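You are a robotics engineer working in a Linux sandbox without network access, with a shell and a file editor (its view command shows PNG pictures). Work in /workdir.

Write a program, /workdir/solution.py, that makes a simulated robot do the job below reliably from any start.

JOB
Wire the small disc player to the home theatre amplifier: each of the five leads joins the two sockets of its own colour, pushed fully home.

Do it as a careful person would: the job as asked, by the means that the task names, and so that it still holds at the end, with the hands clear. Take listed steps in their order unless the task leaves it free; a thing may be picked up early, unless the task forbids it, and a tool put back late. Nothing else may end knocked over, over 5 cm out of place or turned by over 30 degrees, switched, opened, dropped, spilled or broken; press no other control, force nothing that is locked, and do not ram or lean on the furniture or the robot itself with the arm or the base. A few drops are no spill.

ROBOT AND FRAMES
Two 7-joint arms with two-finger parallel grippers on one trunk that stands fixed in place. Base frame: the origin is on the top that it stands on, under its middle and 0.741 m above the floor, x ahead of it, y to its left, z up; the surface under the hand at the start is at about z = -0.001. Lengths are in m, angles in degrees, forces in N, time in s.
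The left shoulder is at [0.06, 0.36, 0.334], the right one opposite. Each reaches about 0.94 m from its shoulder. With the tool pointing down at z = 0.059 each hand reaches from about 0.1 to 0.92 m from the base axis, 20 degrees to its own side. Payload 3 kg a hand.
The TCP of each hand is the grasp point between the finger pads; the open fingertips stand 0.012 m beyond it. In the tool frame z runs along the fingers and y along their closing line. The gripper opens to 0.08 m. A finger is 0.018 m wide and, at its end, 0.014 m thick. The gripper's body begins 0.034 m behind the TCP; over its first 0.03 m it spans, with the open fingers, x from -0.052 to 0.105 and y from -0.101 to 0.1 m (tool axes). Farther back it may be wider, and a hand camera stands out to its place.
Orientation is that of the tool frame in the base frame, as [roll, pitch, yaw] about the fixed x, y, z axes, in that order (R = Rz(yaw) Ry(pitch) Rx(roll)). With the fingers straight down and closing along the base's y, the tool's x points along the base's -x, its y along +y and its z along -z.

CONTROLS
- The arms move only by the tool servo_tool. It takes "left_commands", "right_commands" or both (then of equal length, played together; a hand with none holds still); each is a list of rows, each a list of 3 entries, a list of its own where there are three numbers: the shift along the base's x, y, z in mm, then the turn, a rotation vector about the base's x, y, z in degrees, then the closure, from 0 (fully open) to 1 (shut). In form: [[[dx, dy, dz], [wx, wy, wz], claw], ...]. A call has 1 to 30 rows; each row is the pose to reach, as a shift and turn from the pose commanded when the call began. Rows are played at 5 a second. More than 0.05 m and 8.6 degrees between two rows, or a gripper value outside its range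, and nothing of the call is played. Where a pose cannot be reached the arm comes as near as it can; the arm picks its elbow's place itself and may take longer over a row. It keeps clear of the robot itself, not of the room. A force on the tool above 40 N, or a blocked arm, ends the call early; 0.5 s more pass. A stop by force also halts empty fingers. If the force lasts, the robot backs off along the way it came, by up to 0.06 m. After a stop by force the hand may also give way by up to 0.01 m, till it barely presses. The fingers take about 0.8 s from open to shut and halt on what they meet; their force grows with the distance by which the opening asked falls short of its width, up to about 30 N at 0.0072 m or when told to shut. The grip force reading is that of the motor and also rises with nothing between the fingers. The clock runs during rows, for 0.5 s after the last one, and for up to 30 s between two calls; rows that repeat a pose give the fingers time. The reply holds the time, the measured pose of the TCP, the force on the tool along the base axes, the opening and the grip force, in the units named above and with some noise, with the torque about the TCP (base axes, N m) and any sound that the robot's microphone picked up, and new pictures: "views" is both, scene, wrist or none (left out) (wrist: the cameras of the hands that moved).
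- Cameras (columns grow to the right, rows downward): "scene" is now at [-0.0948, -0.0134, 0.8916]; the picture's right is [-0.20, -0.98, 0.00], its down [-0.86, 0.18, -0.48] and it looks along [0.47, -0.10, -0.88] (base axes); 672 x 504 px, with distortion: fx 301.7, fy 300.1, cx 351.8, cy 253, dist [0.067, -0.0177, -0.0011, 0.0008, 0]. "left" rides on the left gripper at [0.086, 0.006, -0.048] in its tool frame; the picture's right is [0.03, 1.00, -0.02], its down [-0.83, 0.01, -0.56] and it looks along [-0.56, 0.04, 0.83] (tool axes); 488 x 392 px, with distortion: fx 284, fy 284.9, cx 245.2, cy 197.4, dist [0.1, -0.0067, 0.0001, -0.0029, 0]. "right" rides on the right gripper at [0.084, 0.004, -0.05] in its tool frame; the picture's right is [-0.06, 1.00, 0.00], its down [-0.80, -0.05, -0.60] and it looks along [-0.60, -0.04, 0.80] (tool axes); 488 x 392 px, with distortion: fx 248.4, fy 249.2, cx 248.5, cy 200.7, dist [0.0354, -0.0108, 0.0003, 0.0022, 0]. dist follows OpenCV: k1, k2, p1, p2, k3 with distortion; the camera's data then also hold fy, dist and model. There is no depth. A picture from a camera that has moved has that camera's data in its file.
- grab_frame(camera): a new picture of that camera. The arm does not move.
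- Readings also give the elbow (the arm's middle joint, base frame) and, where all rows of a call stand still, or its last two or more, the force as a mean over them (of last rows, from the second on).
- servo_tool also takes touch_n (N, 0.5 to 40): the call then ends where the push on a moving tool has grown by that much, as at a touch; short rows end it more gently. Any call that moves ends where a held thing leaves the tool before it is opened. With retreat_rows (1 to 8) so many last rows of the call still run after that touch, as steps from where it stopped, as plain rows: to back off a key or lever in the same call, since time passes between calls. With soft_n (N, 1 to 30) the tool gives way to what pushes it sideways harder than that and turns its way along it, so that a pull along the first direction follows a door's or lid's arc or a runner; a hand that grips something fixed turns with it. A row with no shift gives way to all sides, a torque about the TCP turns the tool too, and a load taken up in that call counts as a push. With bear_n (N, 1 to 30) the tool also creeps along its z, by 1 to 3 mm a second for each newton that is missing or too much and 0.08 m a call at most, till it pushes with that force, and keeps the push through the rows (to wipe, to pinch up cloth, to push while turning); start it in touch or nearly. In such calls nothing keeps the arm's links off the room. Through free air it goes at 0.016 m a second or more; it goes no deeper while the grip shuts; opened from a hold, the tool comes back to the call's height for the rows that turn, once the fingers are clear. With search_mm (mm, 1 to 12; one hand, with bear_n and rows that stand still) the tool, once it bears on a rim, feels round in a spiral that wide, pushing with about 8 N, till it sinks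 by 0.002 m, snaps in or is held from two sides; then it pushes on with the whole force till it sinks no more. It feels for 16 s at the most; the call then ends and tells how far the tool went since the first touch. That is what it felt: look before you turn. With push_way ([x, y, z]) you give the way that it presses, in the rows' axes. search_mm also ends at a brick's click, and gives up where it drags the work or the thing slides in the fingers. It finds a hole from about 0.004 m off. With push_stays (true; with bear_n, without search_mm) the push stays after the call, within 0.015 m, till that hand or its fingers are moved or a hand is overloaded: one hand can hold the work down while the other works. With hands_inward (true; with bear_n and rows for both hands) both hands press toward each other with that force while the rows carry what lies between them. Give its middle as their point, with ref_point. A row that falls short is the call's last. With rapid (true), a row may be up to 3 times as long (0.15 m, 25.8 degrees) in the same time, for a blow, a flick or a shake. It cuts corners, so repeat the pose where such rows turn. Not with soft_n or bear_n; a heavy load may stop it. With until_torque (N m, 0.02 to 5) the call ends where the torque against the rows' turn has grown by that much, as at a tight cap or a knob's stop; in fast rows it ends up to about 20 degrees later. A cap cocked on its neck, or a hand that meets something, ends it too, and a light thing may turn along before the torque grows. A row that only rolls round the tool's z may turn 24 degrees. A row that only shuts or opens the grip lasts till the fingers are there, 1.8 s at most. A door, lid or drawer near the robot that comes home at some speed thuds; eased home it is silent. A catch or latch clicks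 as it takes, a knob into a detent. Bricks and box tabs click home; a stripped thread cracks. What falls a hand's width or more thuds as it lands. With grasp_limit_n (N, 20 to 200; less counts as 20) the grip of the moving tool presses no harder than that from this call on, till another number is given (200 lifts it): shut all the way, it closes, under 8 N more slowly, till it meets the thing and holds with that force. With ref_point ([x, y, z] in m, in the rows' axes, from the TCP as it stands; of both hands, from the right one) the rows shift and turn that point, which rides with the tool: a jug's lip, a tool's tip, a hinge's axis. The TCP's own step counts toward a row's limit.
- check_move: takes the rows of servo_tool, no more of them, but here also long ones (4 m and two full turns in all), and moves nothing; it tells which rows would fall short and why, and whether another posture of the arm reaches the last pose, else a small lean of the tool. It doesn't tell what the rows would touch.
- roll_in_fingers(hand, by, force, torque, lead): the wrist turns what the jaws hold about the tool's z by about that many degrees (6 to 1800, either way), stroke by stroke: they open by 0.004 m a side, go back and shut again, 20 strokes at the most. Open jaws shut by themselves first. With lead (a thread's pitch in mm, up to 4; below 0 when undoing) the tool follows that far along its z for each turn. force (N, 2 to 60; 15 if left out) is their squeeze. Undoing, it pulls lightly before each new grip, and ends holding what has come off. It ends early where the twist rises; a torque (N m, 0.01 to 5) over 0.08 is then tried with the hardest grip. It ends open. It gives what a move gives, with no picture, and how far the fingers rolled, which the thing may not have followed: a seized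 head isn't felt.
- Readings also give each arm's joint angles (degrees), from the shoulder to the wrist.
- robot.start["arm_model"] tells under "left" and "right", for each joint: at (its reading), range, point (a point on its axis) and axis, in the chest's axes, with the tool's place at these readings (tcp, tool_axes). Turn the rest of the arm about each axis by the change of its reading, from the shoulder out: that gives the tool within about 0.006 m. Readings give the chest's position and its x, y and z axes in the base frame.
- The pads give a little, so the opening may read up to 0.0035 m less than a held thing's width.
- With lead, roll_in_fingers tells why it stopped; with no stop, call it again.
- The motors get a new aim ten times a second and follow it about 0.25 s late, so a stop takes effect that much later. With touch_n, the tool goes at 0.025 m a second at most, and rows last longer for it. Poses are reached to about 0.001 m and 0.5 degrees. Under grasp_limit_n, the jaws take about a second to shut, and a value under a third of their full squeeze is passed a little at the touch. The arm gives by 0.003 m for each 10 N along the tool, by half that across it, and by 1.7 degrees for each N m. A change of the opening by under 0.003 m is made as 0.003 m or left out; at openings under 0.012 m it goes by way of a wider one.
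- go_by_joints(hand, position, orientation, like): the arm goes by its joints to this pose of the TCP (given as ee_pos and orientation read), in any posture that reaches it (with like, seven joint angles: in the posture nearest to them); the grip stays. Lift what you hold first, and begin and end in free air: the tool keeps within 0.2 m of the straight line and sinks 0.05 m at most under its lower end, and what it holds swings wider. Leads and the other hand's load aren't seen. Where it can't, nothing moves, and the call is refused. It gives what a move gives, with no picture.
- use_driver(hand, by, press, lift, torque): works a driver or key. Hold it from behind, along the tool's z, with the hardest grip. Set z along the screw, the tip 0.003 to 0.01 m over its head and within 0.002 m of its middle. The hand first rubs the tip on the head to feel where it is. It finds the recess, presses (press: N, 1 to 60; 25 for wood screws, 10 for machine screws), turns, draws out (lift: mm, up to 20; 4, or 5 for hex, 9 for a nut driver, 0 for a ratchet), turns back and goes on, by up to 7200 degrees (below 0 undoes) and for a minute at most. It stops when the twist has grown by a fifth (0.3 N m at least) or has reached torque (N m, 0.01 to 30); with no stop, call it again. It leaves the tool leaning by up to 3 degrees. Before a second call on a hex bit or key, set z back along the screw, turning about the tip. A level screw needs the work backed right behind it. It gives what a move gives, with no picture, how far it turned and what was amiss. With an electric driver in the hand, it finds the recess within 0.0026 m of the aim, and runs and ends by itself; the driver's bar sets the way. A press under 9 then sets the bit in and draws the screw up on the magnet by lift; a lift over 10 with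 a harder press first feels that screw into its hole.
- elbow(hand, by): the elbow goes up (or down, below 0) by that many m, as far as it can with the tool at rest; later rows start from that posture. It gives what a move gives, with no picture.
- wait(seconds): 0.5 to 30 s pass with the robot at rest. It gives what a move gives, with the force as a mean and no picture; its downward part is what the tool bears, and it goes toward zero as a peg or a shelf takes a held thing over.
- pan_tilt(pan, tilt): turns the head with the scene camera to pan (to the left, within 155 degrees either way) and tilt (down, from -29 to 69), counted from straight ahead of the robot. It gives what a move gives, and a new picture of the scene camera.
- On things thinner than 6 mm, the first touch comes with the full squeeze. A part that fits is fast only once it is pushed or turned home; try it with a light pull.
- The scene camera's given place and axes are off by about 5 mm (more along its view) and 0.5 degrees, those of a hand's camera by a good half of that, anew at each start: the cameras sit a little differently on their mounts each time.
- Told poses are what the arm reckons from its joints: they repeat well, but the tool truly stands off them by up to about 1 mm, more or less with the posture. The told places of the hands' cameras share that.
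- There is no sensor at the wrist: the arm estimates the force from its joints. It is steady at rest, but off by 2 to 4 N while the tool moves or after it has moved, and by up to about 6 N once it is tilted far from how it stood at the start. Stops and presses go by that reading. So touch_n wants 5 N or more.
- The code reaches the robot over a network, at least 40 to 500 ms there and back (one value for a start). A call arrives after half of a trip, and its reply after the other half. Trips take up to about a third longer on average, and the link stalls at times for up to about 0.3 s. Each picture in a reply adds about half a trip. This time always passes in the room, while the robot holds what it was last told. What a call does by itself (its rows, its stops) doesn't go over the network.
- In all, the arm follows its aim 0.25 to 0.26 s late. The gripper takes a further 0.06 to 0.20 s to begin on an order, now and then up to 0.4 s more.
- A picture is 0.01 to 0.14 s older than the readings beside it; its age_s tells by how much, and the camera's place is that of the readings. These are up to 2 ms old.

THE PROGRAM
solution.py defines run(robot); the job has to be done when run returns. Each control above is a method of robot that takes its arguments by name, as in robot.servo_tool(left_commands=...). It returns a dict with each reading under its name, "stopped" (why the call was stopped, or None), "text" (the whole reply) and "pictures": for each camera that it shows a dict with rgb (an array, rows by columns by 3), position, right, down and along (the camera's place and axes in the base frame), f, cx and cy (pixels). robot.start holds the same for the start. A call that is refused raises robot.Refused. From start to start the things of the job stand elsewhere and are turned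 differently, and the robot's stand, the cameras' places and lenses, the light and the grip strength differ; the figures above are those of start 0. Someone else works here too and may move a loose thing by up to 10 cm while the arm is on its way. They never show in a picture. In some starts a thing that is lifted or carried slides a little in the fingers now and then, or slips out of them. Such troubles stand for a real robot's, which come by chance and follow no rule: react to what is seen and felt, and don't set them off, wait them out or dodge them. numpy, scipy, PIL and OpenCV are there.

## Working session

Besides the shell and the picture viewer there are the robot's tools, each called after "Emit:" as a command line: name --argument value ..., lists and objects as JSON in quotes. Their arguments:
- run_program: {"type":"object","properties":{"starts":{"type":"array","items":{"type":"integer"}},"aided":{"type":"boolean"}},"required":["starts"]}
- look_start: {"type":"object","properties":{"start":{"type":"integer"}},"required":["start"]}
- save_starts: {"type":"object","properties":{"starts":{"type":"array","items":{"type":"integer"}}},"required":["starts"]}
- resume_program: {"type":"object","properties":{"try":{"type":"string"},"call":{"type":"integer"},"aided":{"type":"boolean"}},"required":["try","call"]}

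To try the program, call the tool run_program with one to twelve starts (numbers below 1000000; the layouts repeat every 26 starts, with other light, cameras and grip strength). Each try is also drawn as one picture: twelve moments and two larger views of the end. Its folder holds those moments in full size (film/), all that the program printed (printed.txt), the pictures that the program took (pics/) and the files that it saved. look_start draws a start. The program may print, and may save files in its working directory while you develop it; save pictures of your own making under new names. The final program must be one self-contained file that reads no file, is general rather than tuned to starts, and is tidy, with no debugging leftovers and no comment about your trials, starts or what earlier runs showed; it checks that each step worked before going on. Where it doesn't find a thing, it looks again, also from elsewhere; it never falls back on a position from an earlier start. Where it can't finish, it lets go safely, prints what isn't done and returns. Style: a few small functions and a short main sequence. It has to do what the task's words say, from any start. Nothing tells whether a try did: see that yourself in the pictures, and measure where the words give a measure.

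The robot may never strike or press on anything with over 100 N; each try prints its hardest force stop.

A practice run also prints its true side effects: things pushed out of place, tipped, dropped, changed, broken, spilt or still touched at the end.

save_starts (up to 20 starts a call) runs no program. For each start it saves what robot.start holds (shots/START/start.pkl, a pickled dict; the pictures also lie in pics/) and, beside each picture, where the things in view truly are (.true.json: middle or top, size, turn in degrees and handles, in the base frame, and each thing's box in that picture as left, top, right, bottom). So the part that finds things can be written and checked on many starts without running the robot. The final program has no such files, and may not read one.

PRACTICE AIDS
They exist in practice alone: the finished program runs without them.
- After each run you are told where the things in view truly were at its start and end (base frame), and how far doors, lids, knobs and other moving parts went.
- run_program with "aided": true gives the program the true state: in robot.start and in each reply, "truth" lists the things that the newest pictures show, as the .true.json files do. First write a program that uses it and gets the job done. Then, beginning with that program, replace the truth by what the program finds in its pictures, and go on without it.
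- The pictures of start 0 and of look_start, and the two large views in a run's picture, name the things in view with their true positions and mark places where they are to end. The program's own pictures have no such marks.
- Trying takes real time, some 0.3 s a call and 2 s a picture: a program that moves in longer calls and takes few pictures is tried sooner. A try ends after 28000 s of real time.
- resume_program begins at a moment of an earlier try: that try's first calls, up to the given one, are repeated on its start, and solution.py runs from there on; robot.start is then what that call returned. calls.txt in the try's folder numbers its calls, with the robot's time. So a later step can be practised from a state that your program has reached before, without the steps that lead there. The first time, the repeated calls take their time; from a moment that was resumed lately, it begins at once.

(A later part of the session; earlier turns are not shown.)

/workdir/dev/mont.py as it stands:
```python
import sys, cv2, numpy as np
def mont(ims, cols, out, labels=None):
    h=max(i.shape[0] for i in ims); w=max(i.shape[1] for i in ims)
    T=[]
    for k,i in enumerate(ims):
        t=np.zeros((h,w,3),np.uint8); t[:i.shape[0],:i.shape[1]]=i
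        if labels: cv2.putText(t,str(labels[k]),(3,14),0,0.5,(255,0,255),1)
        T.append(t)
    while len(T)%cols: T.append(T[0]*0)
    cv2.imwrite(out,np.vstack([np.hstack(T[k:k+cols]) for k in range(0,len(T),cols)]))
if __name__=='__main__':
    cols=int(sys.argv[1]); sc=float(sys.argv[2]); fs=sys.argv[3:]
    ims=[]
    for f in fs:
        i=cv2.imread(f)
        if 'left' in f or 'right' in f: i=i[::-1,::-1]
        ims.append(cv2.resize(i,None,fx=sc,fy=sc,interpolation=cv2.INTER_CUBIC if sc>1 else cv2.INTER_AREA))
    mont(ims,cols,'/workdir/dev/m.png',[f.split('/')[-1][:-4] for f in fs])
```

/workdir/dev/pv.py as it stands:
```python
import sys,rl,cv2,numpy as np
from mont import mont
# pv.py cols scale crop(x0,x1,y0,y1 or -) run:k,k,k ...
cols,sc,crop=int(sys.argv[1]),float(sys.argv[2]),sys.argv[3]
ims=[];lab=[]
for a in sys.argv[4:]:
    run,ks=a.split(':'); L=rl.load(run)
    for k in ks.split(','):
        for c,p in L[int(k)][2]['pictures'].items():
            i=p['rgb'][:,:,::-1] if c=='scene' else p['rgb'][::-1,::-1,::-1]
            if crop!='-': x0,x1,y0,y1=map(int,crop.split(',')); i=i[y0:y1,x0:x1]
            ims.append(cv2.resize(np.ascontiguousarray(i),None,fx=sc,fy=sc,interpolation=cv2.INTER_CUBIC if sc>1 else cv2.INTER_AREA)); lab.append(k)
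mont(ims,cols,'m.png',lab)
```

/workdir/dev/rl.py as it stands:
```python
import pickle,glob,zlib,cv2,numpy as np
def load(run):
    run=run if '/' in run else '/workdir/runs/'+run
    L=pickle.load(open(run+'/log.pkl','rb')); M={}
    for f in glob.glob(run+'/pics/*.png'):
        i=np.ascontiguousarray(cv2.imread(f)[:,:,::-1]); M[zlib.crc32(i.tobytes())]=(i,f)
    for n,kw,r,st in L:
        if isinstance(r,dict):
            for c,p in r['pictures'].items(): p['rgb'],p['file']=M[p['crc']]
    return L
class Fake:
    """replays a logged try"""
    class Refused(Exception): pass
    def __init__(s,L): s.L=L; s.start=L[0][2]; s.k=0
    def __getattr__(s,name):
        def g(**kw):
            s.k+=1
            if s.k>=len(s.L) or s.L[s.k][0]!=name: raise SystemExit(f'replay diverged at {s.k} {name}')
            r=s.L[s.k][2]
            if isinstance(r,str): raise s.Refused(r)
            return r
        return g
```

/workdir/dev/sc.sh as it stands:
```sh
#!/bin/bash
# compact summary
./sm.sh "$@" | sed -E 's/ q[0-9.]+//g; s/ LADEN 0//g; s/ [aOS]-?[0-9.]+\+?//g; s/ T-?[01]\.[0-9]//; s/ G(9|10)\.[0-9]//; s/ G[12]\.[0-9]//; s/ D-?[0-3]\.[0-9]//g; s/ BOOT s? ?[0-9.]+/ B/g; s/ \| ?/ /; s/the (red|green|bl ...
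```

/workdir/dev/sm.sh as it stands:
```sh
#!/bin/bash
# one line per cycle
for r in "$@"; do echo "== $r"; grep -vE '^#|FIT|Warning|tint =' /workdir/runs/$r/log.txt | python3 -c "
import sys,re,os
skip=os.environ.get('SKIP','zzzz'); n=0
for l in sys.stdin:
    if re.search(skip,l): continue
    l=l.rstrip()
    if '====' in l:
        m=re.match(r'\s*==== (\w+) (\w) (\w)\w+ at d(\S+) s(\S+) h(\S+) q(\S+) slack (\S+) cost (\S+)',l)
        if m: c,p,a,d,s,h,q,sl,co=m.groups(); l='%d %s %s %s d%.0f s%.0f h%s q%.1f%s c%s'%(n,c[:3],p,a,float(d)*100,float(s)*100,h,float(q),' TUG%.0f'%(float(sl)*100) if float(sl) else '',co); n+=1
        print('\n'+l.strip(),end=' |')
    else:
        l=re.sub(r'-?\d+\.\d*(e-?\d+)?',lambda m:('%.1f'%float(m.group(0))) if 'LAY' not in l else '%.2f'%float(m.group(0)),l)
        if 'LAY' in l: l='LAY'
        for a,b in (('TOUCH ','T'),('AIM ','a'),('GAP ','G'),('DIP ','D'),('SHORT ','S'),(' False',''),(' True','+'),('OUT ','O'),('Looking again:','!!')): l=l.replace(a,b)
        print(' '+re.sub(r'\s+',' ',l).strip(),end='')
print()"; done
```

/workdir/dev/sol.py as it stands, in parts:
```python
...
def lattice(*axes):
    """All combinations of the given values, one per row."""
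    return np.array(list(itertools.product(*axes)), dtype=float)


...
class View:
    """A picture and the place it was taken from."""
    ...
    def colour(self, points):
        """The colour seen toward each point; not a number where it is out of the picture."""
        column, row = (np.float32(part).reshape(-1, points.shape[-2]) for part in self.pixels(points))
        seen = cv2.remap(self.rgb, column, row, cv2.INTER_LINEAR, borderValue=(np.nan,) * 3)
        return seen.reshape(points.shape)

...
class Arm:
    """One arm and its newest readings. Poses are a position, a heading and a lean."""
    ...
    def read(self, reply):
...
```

```bash
cd /workdir/dev && ./sc.sh 035_start107 035_start117; grep -nE 'passed its|blocked' ../runs/035*/log.txt | cut -c1-210
```

```text
== 035_start107;;0 yel A r d7 s-4 h25 c0.7 !! notsent.;1 yel P r d9 s1 h24 c0.9 B;2 yel A r d6 s-4 h15 TUG4 c2.9 LAY;3 yel A r d10 s-16 h-46 c0.7 ;4 whi P r d6 s14 h-2 c0.7 ;5 whi A l d7 s8 h-6 TUG4 c2.9 LAY;6 whi A r d8 s14 h2 c0.7 ;7 red P l d4 s-14 h-9 TUG23 c6.0HALF T5.2 RISE 12.0 RISE 24.0 G0.0 !! notalone.;8 red A r d14 s-21 h-48 c0.8HALF LAY;9 red A r d11 s-5 h39 c0.8 D5.5 D5.0 D5.0 D5.5 D5.5 D4.5 D4.5 D4.5 LAY !! plug does not find its socket.;10 red A r d9 s-21 h-21 c0.6 ;11 red P l d13 s-11 h-44 TUG21 c5.5 LAY;12 red P l d15 s10 h-103 c5.8 !! plug notseen.;13 blu P r d1 s-32 h-10 TUG7 c3.2HALF !! notsent.;14 blu P r d-0 s-31 h-14 TUG13 c4.3HALF LAY;15 blu P r d15 s-18 h96 c0.9HALF O? LAY;16 blu A r d17 s-27 h102 c0.8 O? !! the right arm was stopped on its way.;17 blu P r d5 s-34 h-11 TUG5 c2.9 LAY;18 blu P l d10 s-29 h-36 TUG8 c3.8 LAY LADEN -1;19 blu P r d15 s-19 h29 TUG6 c5.0 REFUSED go_by_joints it found no way there; nothing moved T5.2 RISE 12.0 RISE 24.0 G0.0 !! notalone.;20 blu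 P l d16 s-18 h34 TUG4 c5.7 LAY LADEN 1 LADEN 1 LADEN 1 LADEN 1;21 blu P r d28 s-23 h116 TUG4 c5.1 REFUSED go_by_joints it found no way there; nothing moved !! notsent.;22 blu P r d28 s-23 h115 TUG4 c10.8 REFUSED go_by_joints it found no way there; nothing moved !! notsent.;23 gre A r d13 s18 h109 c0.9HALF O? !! notsent.;24 gre A r d13 s19 h108 TUG4 c3.3HALF LAY;25 gre P r d13 s18 h59 TUG4 c4.1 LAY;26 gre P r d13 s19 h88 TUG4 c5.1 LAY;27 gre P r d9 s23 h60 c0.5 ;28 gre A l d2 s15 h7 TUG13 c3.6 LAY;29 gre A r d6 s17 h-52 TUG8 c3.8 LAY TAUT;30 gre A l d14 s3 h-113 c0.8 D17.5 LAY !! plug sits askew in the fingers.;31 gre A l d21 s-16 h-87 c0.8 D11.0;32 blu P r d29 s-20 h116 TUG6 c12.0 REFUSED go_by_joints it found no way there; nothing moved !! notsent.;33 blu P r d28 s-28 h-141 TUG27 c10.3 T2.8 LAY TAUT LADEN -1 LADEN -1 LADEN -1 LADEN -1;34 red P r d8 s8 h-89 TUG4 c5.1 LAY;35 red P l d13 s18 h-18 TUG7 c5.6 LAY LADEN 1 LADEN 1 LADEN 1;36 red P r d8 s11 h-31 c0.7 ;37 blu P r d17 s-37 h-130 c1.0 O? LAY !! notsent.;38 blu P l d12 s7 h138 TUG4 c14.2 T12.1 !! beside.;39 blu P r d11 s7 h124 TUG4 c13.9 T6.6 !! beside.;40 blu P l d11 s7 h128 TUG6 c14.9 T4.5 LAY;41 blu P l d18 s-8 h-8 TUG24 c12.1 REFUSED go_by_joints it found no way there; nothing moved T4.3 RISE 12.0 RISE 24.0 G0.0 !! notalone.;42 blu P l d20 s-4 h99 TUG8 c10.4 !! cable notseen.;43 blu P l d17 s-8 h-5 TUG20 c13.8 T4.4 RISE 12.0 RISE 24.0 G0.0 LADEN 1 LADEN 1 LADEN 1 !! notalone. Leads that are not done: blue.;
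== 035_start117;;0 yel A r d5 s2 h36 TUG8 c3.0 LAY;1 yel P r d8 s5 h23 c0.5 ;2 yel A l d18 s-12 h-112 c0.7 ;3 whi P r d7 s17 h5 c0.6 ;4 whi A l d5 s9 h-26 TUG4 c2.8 LAY;5 whi A l d20 s5 h-90 c0.7 ;6 red P r d3 s-7 h6 TUG9 c3.2HALF LAY;7 red A l d6 s-15 h-48 TUG11 c3.8 LAY;8 red A l d16 s-25 h-40 c0.7 ;9 red P r d25 s4 h55 c0.8 ;10 blu A l d12 s-18 h-73 TUG10 c2.8 REFUSED go_by_joints it found no way there; nothing moved LAY;11 blu A l d20 s-20 h-48 c0.7 ;12 blu P r d6 s-14 h-47 TUG24 c5.6 LAY TAUT;13 blu P r d7 s-14 h-53 TUG18 c5.6 LAY TAUT;14 blu P r d1 s-31 h11 TUG8 c4.2 RISE 12.0 RISE 24.0 LAY TAUT;15 blu P l d5 s-24 h-52 TUG14 c11.1 !! notsent.;16 blu P l d5 s-24 h-54 TUG17 c12.3 !! notsent.;17 blu P l d5 s-24 h-50 TUG17 c17.8 !! notsent.;18 gre A r d11 s26 h60 c0.7HALF O? LAY TAUT;19 gre A r d11 s26 h57 TUG4 c3.0HALF LAY TAUT;20 gre A r d10 s25 h49 c0.7HALF LAY TAUT;21 gre P r d8 s32 h28 c0.6 LAY !! a row of sockets does not show where it should.;22 gre A r d5 s25 h39 c0.7 ;23 gre P r d17 s16 h106 c0.6 !! plug notseen.;24 gre P r d17 s16 h106 TUG4 c3.1 !! notsent.;25 gre P r d16 s16 h102 TUG6 c3.8 !! notsent.;26 gre P r d16 s16 h101 TUG8 c4.5 !! notsent.;27 gre P r d16 s15 h99 TUG10 c5.2 !! notsent.;28 gre P r d16 s15 h100 c5.6 !! plug notseen.;29 gre P r d16 s15 h99 TUG12 c6.4 !! notsent.;30 gre P r d16 s15 h100 TUG14 c7.3 !! notsent.;31 gre P r d16 s15 h99 TUG16 c8.9 !! notsent.;32 gre P l d19 s3 h83 TUG22 c9.8 !! notsent.;33 gre P r d16 s15 h101 c5.6 !! plug notseen.;34 gre P r d16 s15 h100 c10.6 !! plug notseen.;35 gre P r d16 s15 h94 TUG4 c14.3 !! cable notseen.;36 gre P r d16 s15 h93 c15.6 !! plug notseen.;37 gre P r d16 s15 h94 TUG18 c17.5 !! cable notseen.;38 gre P r d19 s3 h83 TUG20 c18.3 !! notsent.;39 gre P r d15 s14 h98 TUG17 c18.3 !! cable notseen.;40 gre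 P l d16 s15 h94 TUG21 c19.5 !! notsent.;41 gre P l d16 s15 h93 TUG23 c20.2 !! notsent.;42 gre P r d16 s15 h94 c20.6 !! plug notseen.;43 gre P l d16 s15 h94 TUG25 c21.6 !! notsent.;44 gre P r d16 s15 h94 TUG6 c24.1 !! cable notseen. Leads that are not done: green, blue.
../runs/035_start106/log.txt:456:#356 pick_up/press servo r t646.4 p[0.4003, -0.2041, 0.0105] o[179.9, 13.8, 153.7] F[0.1, -0.9, -0.2] g0.0186  stopped in row 17 (right hand): the force on the tool passed its l
../runs/035_start107/log.txt:908:#701 survey/raise_hands/swing go_by r t1142.7 p[0.4942, -0.2692, 0.1094] o[-173.1, 19.3, -137.6] F[-0.4, 4.0, 7.2] g0.0798  stopped (right hand): the force on the tool passed it
../runs/035_start107/log.txt:1753:#1377 insert/reach servo r t2324.8 p[0.3498, -0.036, 0.0523] o[-179.6, 14.1, -143.9] F[0.8, -1.2, -0.4] g0.0104  stopped in row 4 (right hand): the force on the tool passed its
../runs/035_start113/log.txt:808:#640 lay_down/press servo r t1179.1 p[0.2351, 0.0053, 0.0114] o[180.0, 0.2, -111.6] F[1.5, 3.4, -1.0] g0.0023  stopped in row 12 (right hand): the force on the tool passed its l
../runs/035_start117/log.txt:1297:#1011 pick_up/reach servo r t1601.3 p[0.3047, -0.0929, 0.0738] o[-179.8, 0.3, -94.5] F[-1.1, 0.0, 2.0] g0.0122  stopped in row 1 (right hand): the force on the tool passed its 
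```

```bash
cd /workdir/dev && cat > lg.sh <<'E'
#!/bin/bash
# lg.sh RUN FROM TO
awk -v a=$2 -v b=$3 '/^#/{k=substr($1,2)+0} k>=a&&k<=b' /workdir/runs/$1/log.txt | grep -v grab_frame | sed -E 's/stopped in row ([0-9]+) \([a-z ]+\): the force on the tool /STOP\1 /; s/ servo / /' | cut -c1-${4:-150}
E
chmod +x lg.sh; ./lg.sh 035_start107 20 30 230; echo; ./lg.sh 035_start107 690 706; python3 - <<'E'
import pickle
L=pickle.load(open('../runs/035_start107/log.pkl','rb'))
for k in (699,700,701): print(L[k][0],L[k][1] if L[k][0]!='servo_tool' else '',L[k][2].get('right_joint angles'),L[k][2].get('stopped'))
print(L[701][2]['text'][:900])
E
```

```text
#20 survey/look r t36.8 p[0.45, -0.2972, 0.2493] o[179.8, -24.9, -145.2] F[-1.3, 0.6, -0.6] g0.0801  
   FIT [ 0.5374 -0.2243  0.0316] 35.99 0.03962 [0.92 1.25 1.16 0.76 0.83] 0.012 True
  ==== yellow A right at d0.070 s-0.042 h25 q1.30 slack 0.000 cost 0.7
#23 pick_up/take_arm/park/swing go_by l t41.8 p[0.4186, -0.0306, 0.5838] o[179.9, 75.1, 132.4] F[-1.4, 5.3, 0.8] g0.0801  
#24 pick_up r t43.3 p[0.45, -0.2972, 0.2493] o[179.8, -24.9, -145.2] F[-1.3, 0.6, -0.6] g0.0177  
#25 pick_up/swing go_by r t45.8 p[0.412, -0.1797, 0.1145] o[-179.9, 13.9, -119.9] F[0.1, -0.9, -0.1] g0.0177  
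#26 pick_up/look r t46.7 p[0.4121, -0.1797, 0.1145] o[180.0, 13.9, -119.9] F[0.1, -0.9, -0.1] g0.0177  
   OUT 2.0 q101
#28 pick_up/reach r t48.2 p[0.4094, -0.1809, 0.0793] o[-180.0, 14.0, -121.6] F[1.1, -1.1, 0.7] g0.0177  
#29 pick_up/reach r t51.4 p[0.4103, -0.1809, 0.0183] o[-180.0, 14.0, -121.6] F[-0.6, 0.3, 0.1] g0.0177  
#30 pick_up/reach elbow r t53.0 p[0.4102, -0.1808, 0.0181] o[-180.0, 13.8, -121.7] F[0.0, 0.7, 0.5] g0.0177  

   FIT [ 0.4471 -0.2198  0.032 ] 23.10 0.03962 [0.   0.29 1.12 0.47 0.  ] 0.016 True
   SHORT 3.0609039249439602 False
#691 insert/push r t1130.2 p[0.4596, -0.3007, 0.0408] o[180.0, 13.2, -157.0] F[-9.5, -2.8, 1.7] g0.0104  
#692 insert/push r t1131.5 p[0.4633, -0.2989, 0.0408] o[180.0, 13.0, -157.2] F[-10.6, -5.5, -1.0] g0.0104 snap 
#693 insert/push r t1132.8 p[0.4658, -0.2987, 0.0409] o[180.0, 12.9, -157.1] F[-13.6, -6.4, -0.7] g0.0104  
#694 insert/push r t1133.7 p[0.4658, -0.2987, 0.0408] o[-180.0, 13.2, -157.1] F[-1.8, -2.8, -2.7] g0.0104  
#695 let_go r t1134.8 p[0.466, -0.2975, 0.0418] o[-179.7, 13.6, -157.0] F[-0.6, 0.6, -0.2] g0.0185  
#696 let_go r t1136.3 p[0.4545, -0.3029, 0.1151] o[-179.8, 13.8, -157.0] F[-1.7, 0.2, -0.1] g0.0185  
#697 let_go r t1137.8 p[0.4548, -0.3028, 0.1154] o[-180.0, 13.5, -156.9] F[-1.0, 0.9, 0.1] g0.0796  
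#698 push_home/face_panel/reach r t1139.1 p[0.4073, -0.2793, 0.1167] o[-179.9, 0.1, -156.7] F[-1.5, 0.7, -0.8] g0.0796  
#699 push_home/face_panel/look r t1140.0 p[0.4075, -0.2795, 0.1168] o[180.0, 0.1, -156.8] F[-1.2, 0.7, -0.7] g0.0796  
   FIT [ 0.45   -0.2204  0.032 ] 23.88 0.03962 [1.35 1.39 1.29 0.98 1.02] 0.024 True
   OUT 2.0 q78
#701 survey/raise_hands/swing go_by r t1142.7 p[0.4942, -0.2692, 0.1094] o[-173.1, 19.3, -137.6] F[-0.4, 4.0, 7.2] g0.0798  stopped (right hand): the 
Looking again: the right arm was stopped on its way.
#702 survey/raise_hands/swing go_by r t1146.8 p[0.3805, -0.2828, 0.2512] o[180.0, -25.0, -152.5] F[-1.4, 0.1, 0.5] g0.0796  
#703 survey/raise_hands/swing go_by l t1149.7 p[0.2315, 0.0009, 0.2513] o[-179.9, -24.9, -152.3] F[-1.6, 1.3, -0.5] g0.0798  
#704 survey/look l t1150.6 p[0.232, 0.0007, 0.2513] o[-179.8, -24.8, -152.4] F[-1.6, 1.4, -0.6] g0.0798  
   FIT [0.3574 0.04   0.0317] 31.41 0.03967 [1.09 0.84 0.71 0.73 1.  ] 0.012 True
#706 survey/look r t1152.1 p[0.3806, -0.2824, 0.251] o[179.9, -25.0, -152.4] F[-1.4, 0.1, 0.5] g0.0796  
servo_tool  [-18.0, 21.1, 37.5, 132.3, 156.3, -32.8, -165.5] None
grab_frame {'camera': 'right'} None None
go_by_joints {'hand': 'right', 'position': [0.3805512947464917, -0.28294796537489153, 0.25127915422429103], 'orientation': [-180.0, -24.999999999999986, -152.35750000000002], 'like': [13.515965691562656, 0.0, 0.0, 130.0, 0.0, 50.0, -14.126534308437328]} [-23.5, 20.3, 45.6, 136.9, 120.7, -14.9, -147.5] stopped (right hand): the force on the tool passed its limit at 103 N (the readings are from after the stop); the commanded pose is now the measured one
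t: 1142.7
left_ee_pos: [0.4169, -0.0311, 0.5838]
left_orientation: [-179.4, 75.2, 133.2]
left_wrist_force: [-1.4, 5.2, 2.7]
left_torque: [0.07, 0.18, -0.46]
left_finger_gap: 0.0798
left_grasp_force: 0.0
left_joint angles: [38.0, -25.9, -2.1, 138.2, -56.7, -12.9, 52.3]
left_elbow: [0.0118, 0.4019, 0.6542]
right_ee_pos: [0.4942, -0.2692, 0.1094]
right_orientation: [-173.1, 19.3, -137.6]
right_wrist_force: [-0.4, 4.0, 7.2]
right_torque: [0.4, 0.23, -0.18]
right_finger_gap: 0.0798
right_grasp_force: 1.2
right_joint angles: [-23.5, 20.3, 45.6, 136.9, 120.7, -14.9, -147.5]
right_elbow: [0.233, -0.3712, 0.6101]
chest position: [0.0001, -0.0, 0.334]
chest axes: [[1.0, -0.0001, 0.0001], [0.0001, 1.0, -0.0002], [-0.0001, 0.0002, 1.0]]
head pan, tilt: [-11.7, 61.4]
stops so far: 1, the hardest at 103 N
stopped (right hand): the force on the tool passed its limit at 103 N (the readings are from afte
```

View /workdir/runs/035_start107/film.png

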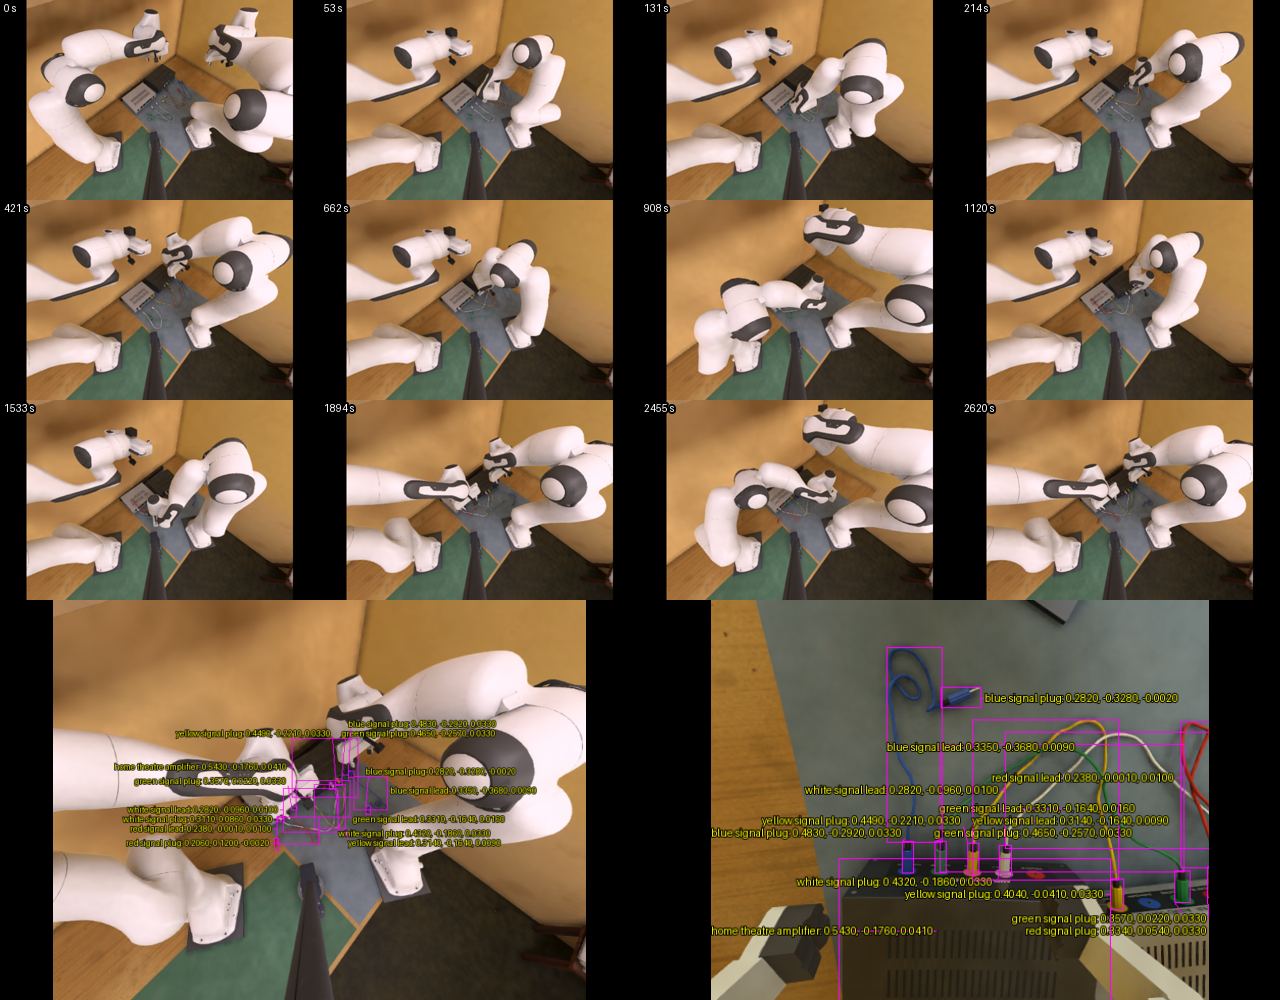

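```bash
cd /workdir/dev && cat > t32.py <<'E'
import pickle,sys,numpy as np
for run in sys.argv[1:]:
    L=pickle.load(open(f'../runs/{run}/log.pkl','rb')); c=-1; prev=None; fl={'left':0,'right':0}; o=[]
    for k,(n,kw,r,st) in enumerate(L):
        if n=='note':
            c+=1; P=np.array([[*p['middle'][:2],p['heading']] for p in st['panels']])
            if prev is not None:
                for i in (0,1):
                    d=P[i]-prev[i]
                    if np.hypot(*d[:2])>0.018 or abs(d[2])>6: o.append(f'[c{c-1} #{k} {"PA"[i]} moved {d[0]*100:.0f},{d[1]*100:.0f}cm {d[2]:.0f}d]')
            prev=P
        elif isinstance(r,dict) and 'left_ee_pos' in r:
            for h in fl:
                q=r[h+'_joint angles']; f=abs(q[4])>75
                if f and not fl[h]: o.append(f'c{c} #{k} {h[0]} flip {"/".join(st[4:])[-22:]} q5={q[4]:.0f} q6={q[5]:.0f};')
                fl[h]=f
    print(run,' '.join(o))
E
python3 t32.py 035_start107 035_start117; ./lg.sh 035_start107 30 34 200
```

```text
035_start107 c1 #50 r flip ith/pick_up/reach/move q5=88 q6=6; c1 #104 r flip from_behind/reach/move q5=78 q6=-4; c3 #159 r flip ith/pick_up/reach/move q5=-106 q6=4; c4 #203 r flip ith/pick_up/reach/move q5=-104 q6=5; c4 #214 r flip with/insert/reach/move q5=-81 q6=12; c6 #278 r flip ith/pick_up/reach/move q5=-76 q6=5; c8 #349 r flip ith/pick_up/reach/move q5=-79 q6=6; c8 #358 r flip ay_down/<genexpr>/move q5=130 q6=6; c9 #380 r flip ith/pick_up/reach/move q5=99 q6=16; c9 #390 r flip with/insert/reach/move q5=118 q6=9; c9 #416 r flip with/insert/reach/move q5=115 q6=7; c9 #432 r flip with/insert/reach/move q5=117 q6=6; c9 #444 r flip with/insert/reach/move q5=120 q6=6; c9 #455 r flip with/insert/reach/move q5=118 q6=5; c9 #466 r flip with/insert/reach/move q5=118 q6=3; c9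 #477 r flip with/insert/reach/move q5=118 q6=1; c9 #488 r flip with/insert/reach/move q5=118 q6=0; c9 #496 r flip ay_down/<genexpr>/move q5=90 q6=6; c10 #518 r flip ith/pick_up/reach/move q5=99 q6=-3; c10 #528 r flip with/insert/reach/move q5=99 q6=-4; [c11 #580 A moved -4,3cm -11d] [c13 #610 A moved -3,-3cm -0d] c16 #684 r flip with/insert/reach/move q5=118 q6=-2; c19 #782 r flip ith/pick_up/reach/move q5=97 q6=31; c33 #1196 r flip ith/pick_up/reach/move q5=96 q6=30; c33 #1208 r flip eal_with/lay_down/move q5=94 q6=22;
035_start117 c5 #254 l flip ith/pick_up/reach/move q5=109 q6=1; [c14 #646 A moved -2,-7cm 13d] c22 #848 r flip with/insert/reach/move q5=105 q6=1;
#30 pick_up/reach elbow r t53.0 p[0.4102, -0.1808, 0.0181] o[-180.0, 13.8, -121.7] F[0.0, 0.7, 0.5] g0.0177  
#31 pick_up/press r t56.8 p[0.4096, -0.1813, 0.0049] o[-180.0, 13.9, -121.6] F[-1.6, 1.2, 0.0] g0.0177  STOP16 changed by as much as was asked; the commanded pose now lies on the row's line, as far al
   TOUCH 1.517259224291006
#32 pick_up r t57.9 p[0.4096, -0.1814, 0.0052] o[-180.0, 13.9, -121.6] F[-0.8, -0.2, 0.7] g0.0104  
   GAP 10.4
#33 pick_up/reach r t59.4 p[0.4099, -0.1814, 0.0291] o[180.0, 13.9, -121.7] F[-1.2, -0.2, -0.8] g0.0104  
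#34 insert/reach r t61.7 p[0.4101, -0.1806, 0.1059] o[-180.0, 14.1, -121.2] F[-0.1, -0.6, -0.3] g0.0 thud stopped in row 7 (right hand): the held thing left the tool; the commanded pose is now the mea
```

```bash
cd /workdir/dev && cat > jq.py <<'E'
import pickle,sys,numpy as np
run=sys.argv[1]; L=pickle.load(open(f'../runs/{run}/log.pkl','rb'))
for rg in sys.argv[2:]:
    a,b=map(int,rg.split('-'))
    for k in range(a,b+1):
        n,kw,r,st=L[k]
        if n in('note','grab_frame') or isinstance(r,str): continue
        h=kw.get('hand') or ('left' if 'left_commands' in kw else 'right')
        s='/'.join(x for x in st if x not in('run','_run','move','wire','deal_with','<genexpr>'))[-24:]
        if s.endswith('look'): continue
        print(k,s,n[:2],h[0],'t%.1f'%r['t'],(np.array(r[h+'_ee_pos'])*1000).round().astype(int),np.round(r[h+'_orientation']).astype(int)[1:],'q',np.round(r[h+'_joint angles']).astype(int),'F',np.round(r[h+'_wrist_force']).astype(int),'g%.0f'%(r[h+'_finger_gap']*1000),r.get('heard') or '',(r.get('stopped') or '').replace('the force on the tool','').replace('stopped in ','').replace('(right hand): ','').replace('(left hand): ','')[:36])
    print()
E
python3 jq.py 035_start107 554-579 592-602 1368-1380 | sed -E 's/ +/ /g'
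```

```text
554 pick_up/swing go l t863.9 [ 302 -263 116] [ 0 -141] q [ 91 39 -25 99 22 47 95] F [ 0 2 -1] g12 
557 pick_up/reach se l t866.2 [ 302 -261 81] [ 0 -141] q [ 90 43 -23 99 23 43 94] F [0 1 1] g12 
558 pick_up/reach se l t869.4 [ 300 -262 18] [ 0 -141] q [ 87 50 -20 96 25 38 93] F [-2 2 -1] g12 
559 pick_up/press se l t873.5 [ 301 -262 5] [ 0 -141] q [ 87 51 -20 96 25 38 93] F [-2 1 0] g12 row 17 changed by as much as was as
560 pick_up se l t874.6 [ 301 -262 5] [ 0 -141] q [ 87 51 -20 96 25 38 93] F [-2 0 0] g2 
561 pick_up/reach se l t876.2 [ 301 -262 32] [ 0 -141] q [ 88 48 -21 97 24 40 94] F [-3 1 0] g2 
564 lay_down se l t882.3 [ 301 -261 105] [ 0 -141] q [ 89 40 -23 99 21 45 95] F [-1 1 -2] g2 
565 lay_down se l t890.4 [ 390 -140 212] [ 0 -145] q [ 87 19 -32 115 14 49 82] F [-2 0 -1] g2 
566 lay_down se l t900.0 [ 302 -203 15] [ 0 -145] q [ 87 43 -19 110 26 31 85] F [-1 1 0] g2 
567 lay_down/press se l t902.7 [ 302 -203 8] [ 0 -145] q [ 86 44 -19 109 26 31 84] F [0 1 0] g2 row 10 changed by as much as was as
568 lay_down se l t904.4 [ 302 -203 9] [ 0 -145] q [ 86 44 -19 109 26 31 85] F [0 1 0] g75 
569 shed_cable se l t905.5 [ 302 -203 41] [ 0 -145] q [ 88 40 -21 111 24 33 86] F [ 0 0 -2] g76 
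572 let_go se l t908.2 [ 292 -210 117] [ 0 -145] q [ 91 31 -24 112 19 40 90] F [-2 1 -1] g76 
573 let_go se l t909.3 [ 292 -210 117] [ 0 -145] q [ 91 31 -24 112 19 40 90] F [-2 1 -1] g80 
574 survey/raise_hands/swing go l t911.4 [273 -27 246] [ -25 -143] q [ 81 -11 -27 144 27 50 72] F [ 10 -4 -16] g80 
575 survey/raise_hands/swing go r t914.3 [ 455 -291 251] [ -25 -145] q [ 1 -6 13 135 -8 74 -17] F [-2 0 -1] g80 

595 k_up/take_arm/park/swing go l t946.2 [438 -11 584] [ 75 136] q [ 36 -26 -3 138 -58 -13 53] F [-3 4 2] g80 pop, thud, thud 
596 pick_up se r t947.7 [ 412 -273 251] [ -25 -151] q [ 4 -11 13 141 -3 74 -12] F [ 0 0 -2] g12 
597 pick_up/swing go r t949.8 [ 484 -379 116] [ 0 -175] q [ -6 5 3 152 0 23 -8] F [-1 1 -1] g12 
600 pick_up/reach se r t952.0 [ 483 -380 81] [ 0 -175] q [ -6 11 2 152 -1 18 -7] F [-2 1 0] g12 
601 pick_up/reach se r t954.3 [ 484 -380 55] [ 0 -175] q [ -2 16 0 151 1 14 -9] F [-2 0 1] g12 row 2 changed by as much as was ask
602 let_go se r t955.8 [ 472 -381 116] [ 0 -175] q [ -1 3 -1 154 -1 23 -8] F [-2 0 -2] g12 

1368 pick_up se r t2296.2 [ 453 -495 6] [14 79] q [ 16 29 -28 150 -8 5 100] F [-2 1 -1] g10 
1369 pick_up/reach se r t2297.7 [ 453 -493 32] [14 79] q [ 20 24 -33 151 -9 8 100] F [ 0 1 -1] g10 
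1370 pick_up/reach el r t2299.1 [ 453 -494 31] [14 79] q [ 7 22 -24 150 -30 10 115] F [-1 0 1] g10 
1371 insert/reach se r t2301.2 [ 452 -494 107] [14 79] q [ 15 6 -32 153 -28 23 110] F [-1 0 -1] g10 
1372 insert/reach se r t2320.3 [323 -51 102] [ 14 -144] q [ 38 6 2 159 -51 2 56] F [-1 0 -1] g10 
1377 insert/reach se r t2324.8 [350 -36 52] [ 14 -144] q [ 53 20 -15 148 -69 -4 72] F [ 1 -1 0] g10 row 4 passed its limit at 182 N (th
1378 lay_down se r t2329.2 [350 -36 107] [ 14 -144] q [ 31 8 10 155 -40 4 45] F [0 0 0] g10 
1379 lay_down se r t2332.8 [279 -54 116] [ 14 -130] q [ 32 -1 19 168 -14 -1 15] F [ 0 -1 0] g10 
1380 lay_down se r t2337.5 [281 -53 18] [ 14 -129] q [ 91 34 -45 156 -56 -28 59] F [ 0 0 -1] g10 
```

```bash
cd /workdir/dev && python3 pl.py 1.5 035_start107@7,9,10,11,12,13,14,16,18
```

```text
(no output)
```

View /workdir/dev/m.png

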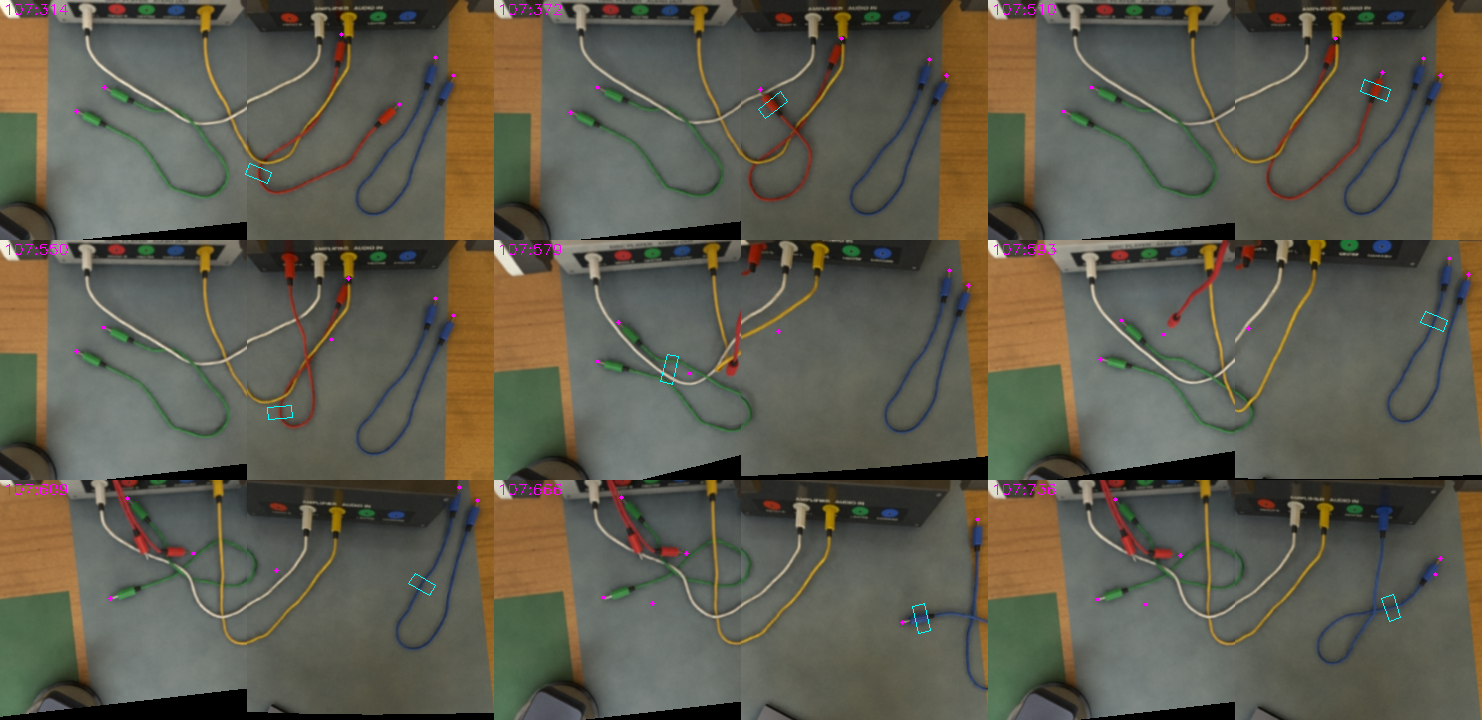

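```bash
cd /workdir/dev && python3 pv.py 3 1 - 035_start107:563,571,577,591,607,664
```

```text
(no output)
```

View /workdir/dev/m.png

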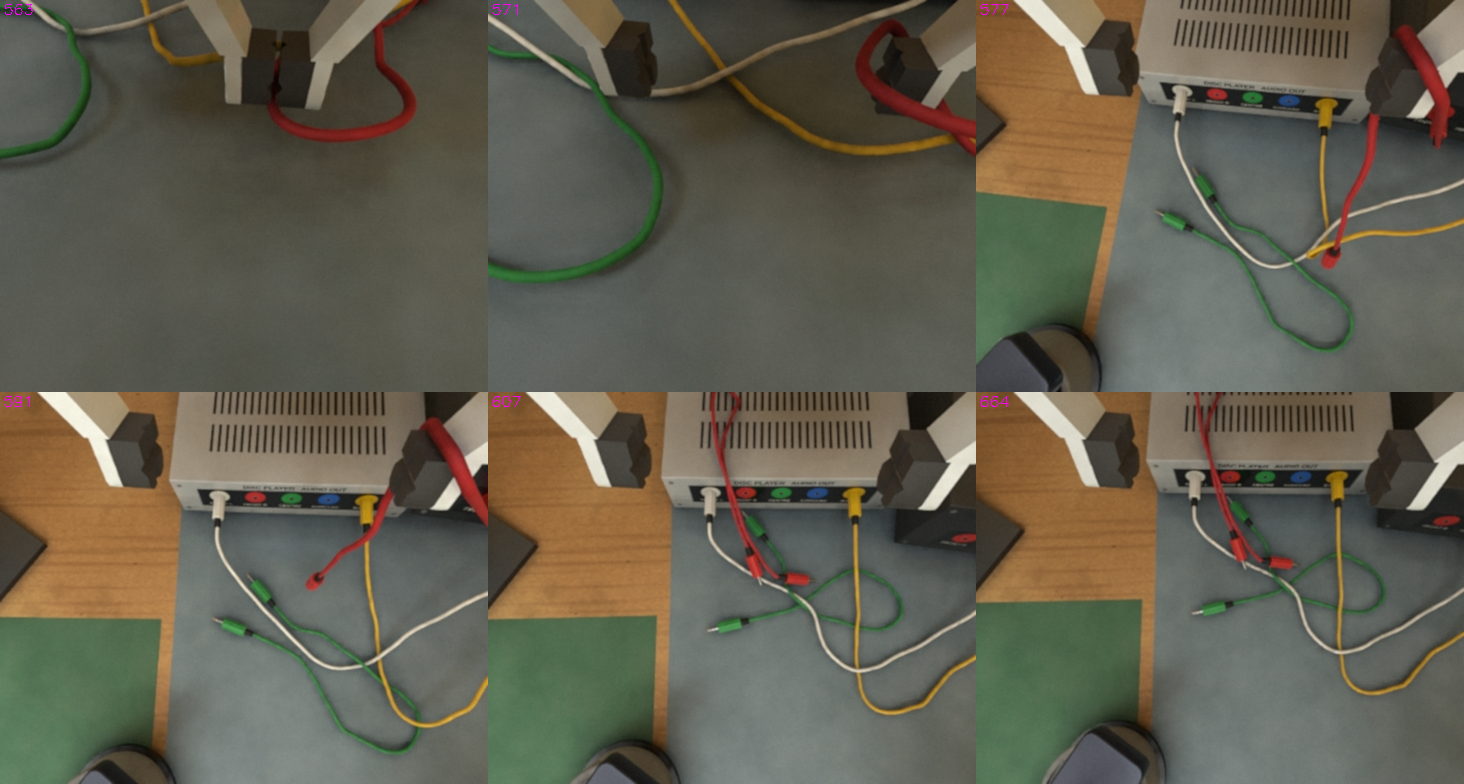

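```bash
cd /workdir/dev && python3 pl.py 1.5 035_start117@8,9,10,11,12,13,14,15,18; grep -nE 'pop|thud' ../runs/035*/log.txt | sed -E 's/ p\[.*g[0-9.]+//' | cut -c9-130
```

```text
035_start107/log.txt:44:#34 insert/reach servo r t61.7 thud stopped in row 7 (right hand): the held thing left the tool; t
035_start107/log.txt:773:#595 pick_up/take_arm/park/swing go_by l t946.2 pop, thud, thud 
```

View /workdir/dev/m.png

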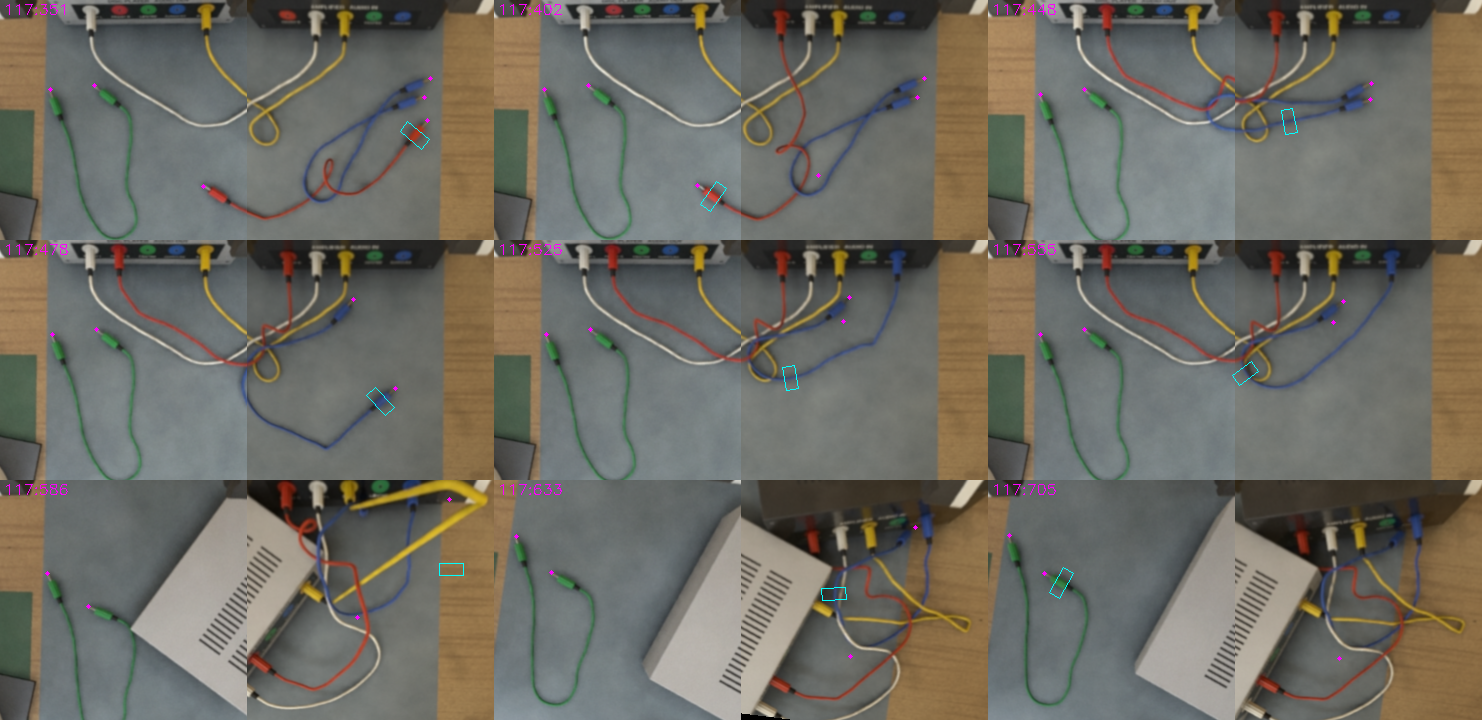

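```bash
cd /workdir/dev && python3 jq.py 035_start117 564-583 | sed -E 's/ +/ /g; s/ q \[[^]]*\]//'; python3 - <<'E'
import rl,numpy as np,glob,os
from sol import *
for f in sorted(glob.glob('../runs/035*/log.pkl')):
    L=rl.load(os.path.dirname(f)); rob=rl.Fake(L); arms={h:Arm(rob,h) for h in('left','right')}; o=[];n0=0
    for k,(n,kw,r,st) in enumerate(L):
        if isinstance(r,str): continue
        if 'left_ee_pos' in r: last=r
        if n=='grab_frame' and 'laden_side' in st:
            h=kw['camera']; arm=arms[h]; arm.read(last); view=View(r['pictures'][h],arm.rotation.apply(arm.camera_offset)); n0+=1
            across=arm.gap / 2 + np.linspace(0.001, 0.008, 8); ledges = lattice([0.003, 0.006, 0.009], [*across, *-across], [-0.0055])
            rgb = view.colour(arm.position + arm.rotation.apply(ledges)).reshape(3, 2, 8, 3); nn=np.isnan(rgb[...,0]).sum()
            if nn: o.append((k,h[0],int(nn)))
    print(f[8:20],n0,o)
E
```

```text
564 pick_up/press se r t862.2 [326 -41 6] [ 0 -132] F [-1 0 2] g12 row 18 changed by as much as was as
565 pick_up se r t863.2 [326 -41 6] [ 0 -132] F [-1 1 1] g2 
566 pick_up/reach se r t864.6 [325 -41 34] [ 0 -132] F [ 0 -1 0] g2 
569 lay_down se r t870.6 [326 -41 109] [ 0 -132] F [ 0 -2 -2] g2 
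570 lay_down se r t872.6 [338 -64 109] [ 0 -89] F [0 1 1] g2 
571 lay_down se r t876.6 [ 341 -115 66] [ 0 -88] F [ 0 2 -2] g2 row 3 changed by as much as was ask
572 lay_down se r t880.2 [322 -40 64] [ 0 -132] F [0 2 0] g2 
573 lay_down se r t882.7 [324 -40 18] [ 0 -132] F [-2 0 1] g2 
574 lay_down/press se r t885.7 [324 -39 6] [ 0 -132] F [-2 -1 1] g2 
575 lay_down se r t887.3 [324 -39 7] [ 0 -132] F [-2 0 1] g76 
576 shed_cable se r t888.3 [324 -39 44] [ 0 -132] F [-2 0 0] g76 
579 let_go se r t890.7 [315 -48 118] [ 0 -132] F [-1 -1 -1] g76 
580 let_go se r t892.0 [316 -48 118] [ 0 -132] F [-1 -1 -1] g80 
581 survey/raise_hands/swing go r t894.1 [ 401 -170 248] [ -25 -168] F [ 6 7 -22] g80 
582 survey/raise_hands/swing go l t896.9 [338 143 253] [ -25 -169] F [0 2 0] g80 

035_start105 3 [(204, 'r', 25), (359, 'r', 28), (388, 'r', 24)]
035_start106 4 []
035_start107 35 []
035_start108 6 [(294, 'r', 24), (754, 'r', 24)]
035_start109 5 []
035_start110 6 []
035_start111 18 []
035_start113 21 []
035_start114 6 []
035_start115 4 []
035_start116 7 []
035_start117 9 []
```

```bash
cd /workdir/dev && python3 pv.py 3 1 - 035_start117:568,578,586; cat > t33.py <<'E'
# gather all finger pictures (after release, and surveys) as unrolled finger patches
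import rl,numpy as np,glob,os,pickle
from sol import *
out=[]
for f in sorted(glob.glob('../runs/03[45]*/log.pkl')):
    L=rl.load(os.path.dirname(f)); rob=rl.Fake(L); arms={h:Arm(rob,h) for h in('left','right')}
    for k,(n,kw,r,st) in enumerate(L):
        if isinstance(r,str): continue
        if 'left_ee_pos' in r: last=r
        if n=='grab_frame' and ('laden_side' in st):
            h=kw['camera']; arm=arms[h]; arm.read(last)
            out.append(dict(run=f[8:-8],k=k,h=h,pic=r['pictures'][h],pos=arm.position,rot=arm.rotation,gap=float(arm.gap),off=arm.camera_offset,start=L[0][2]['pictures'][h]))
pickle.dump(out,open('fing.pkl','wb')); print(len(out))
E
python3 t33.py
```

```text
218
```

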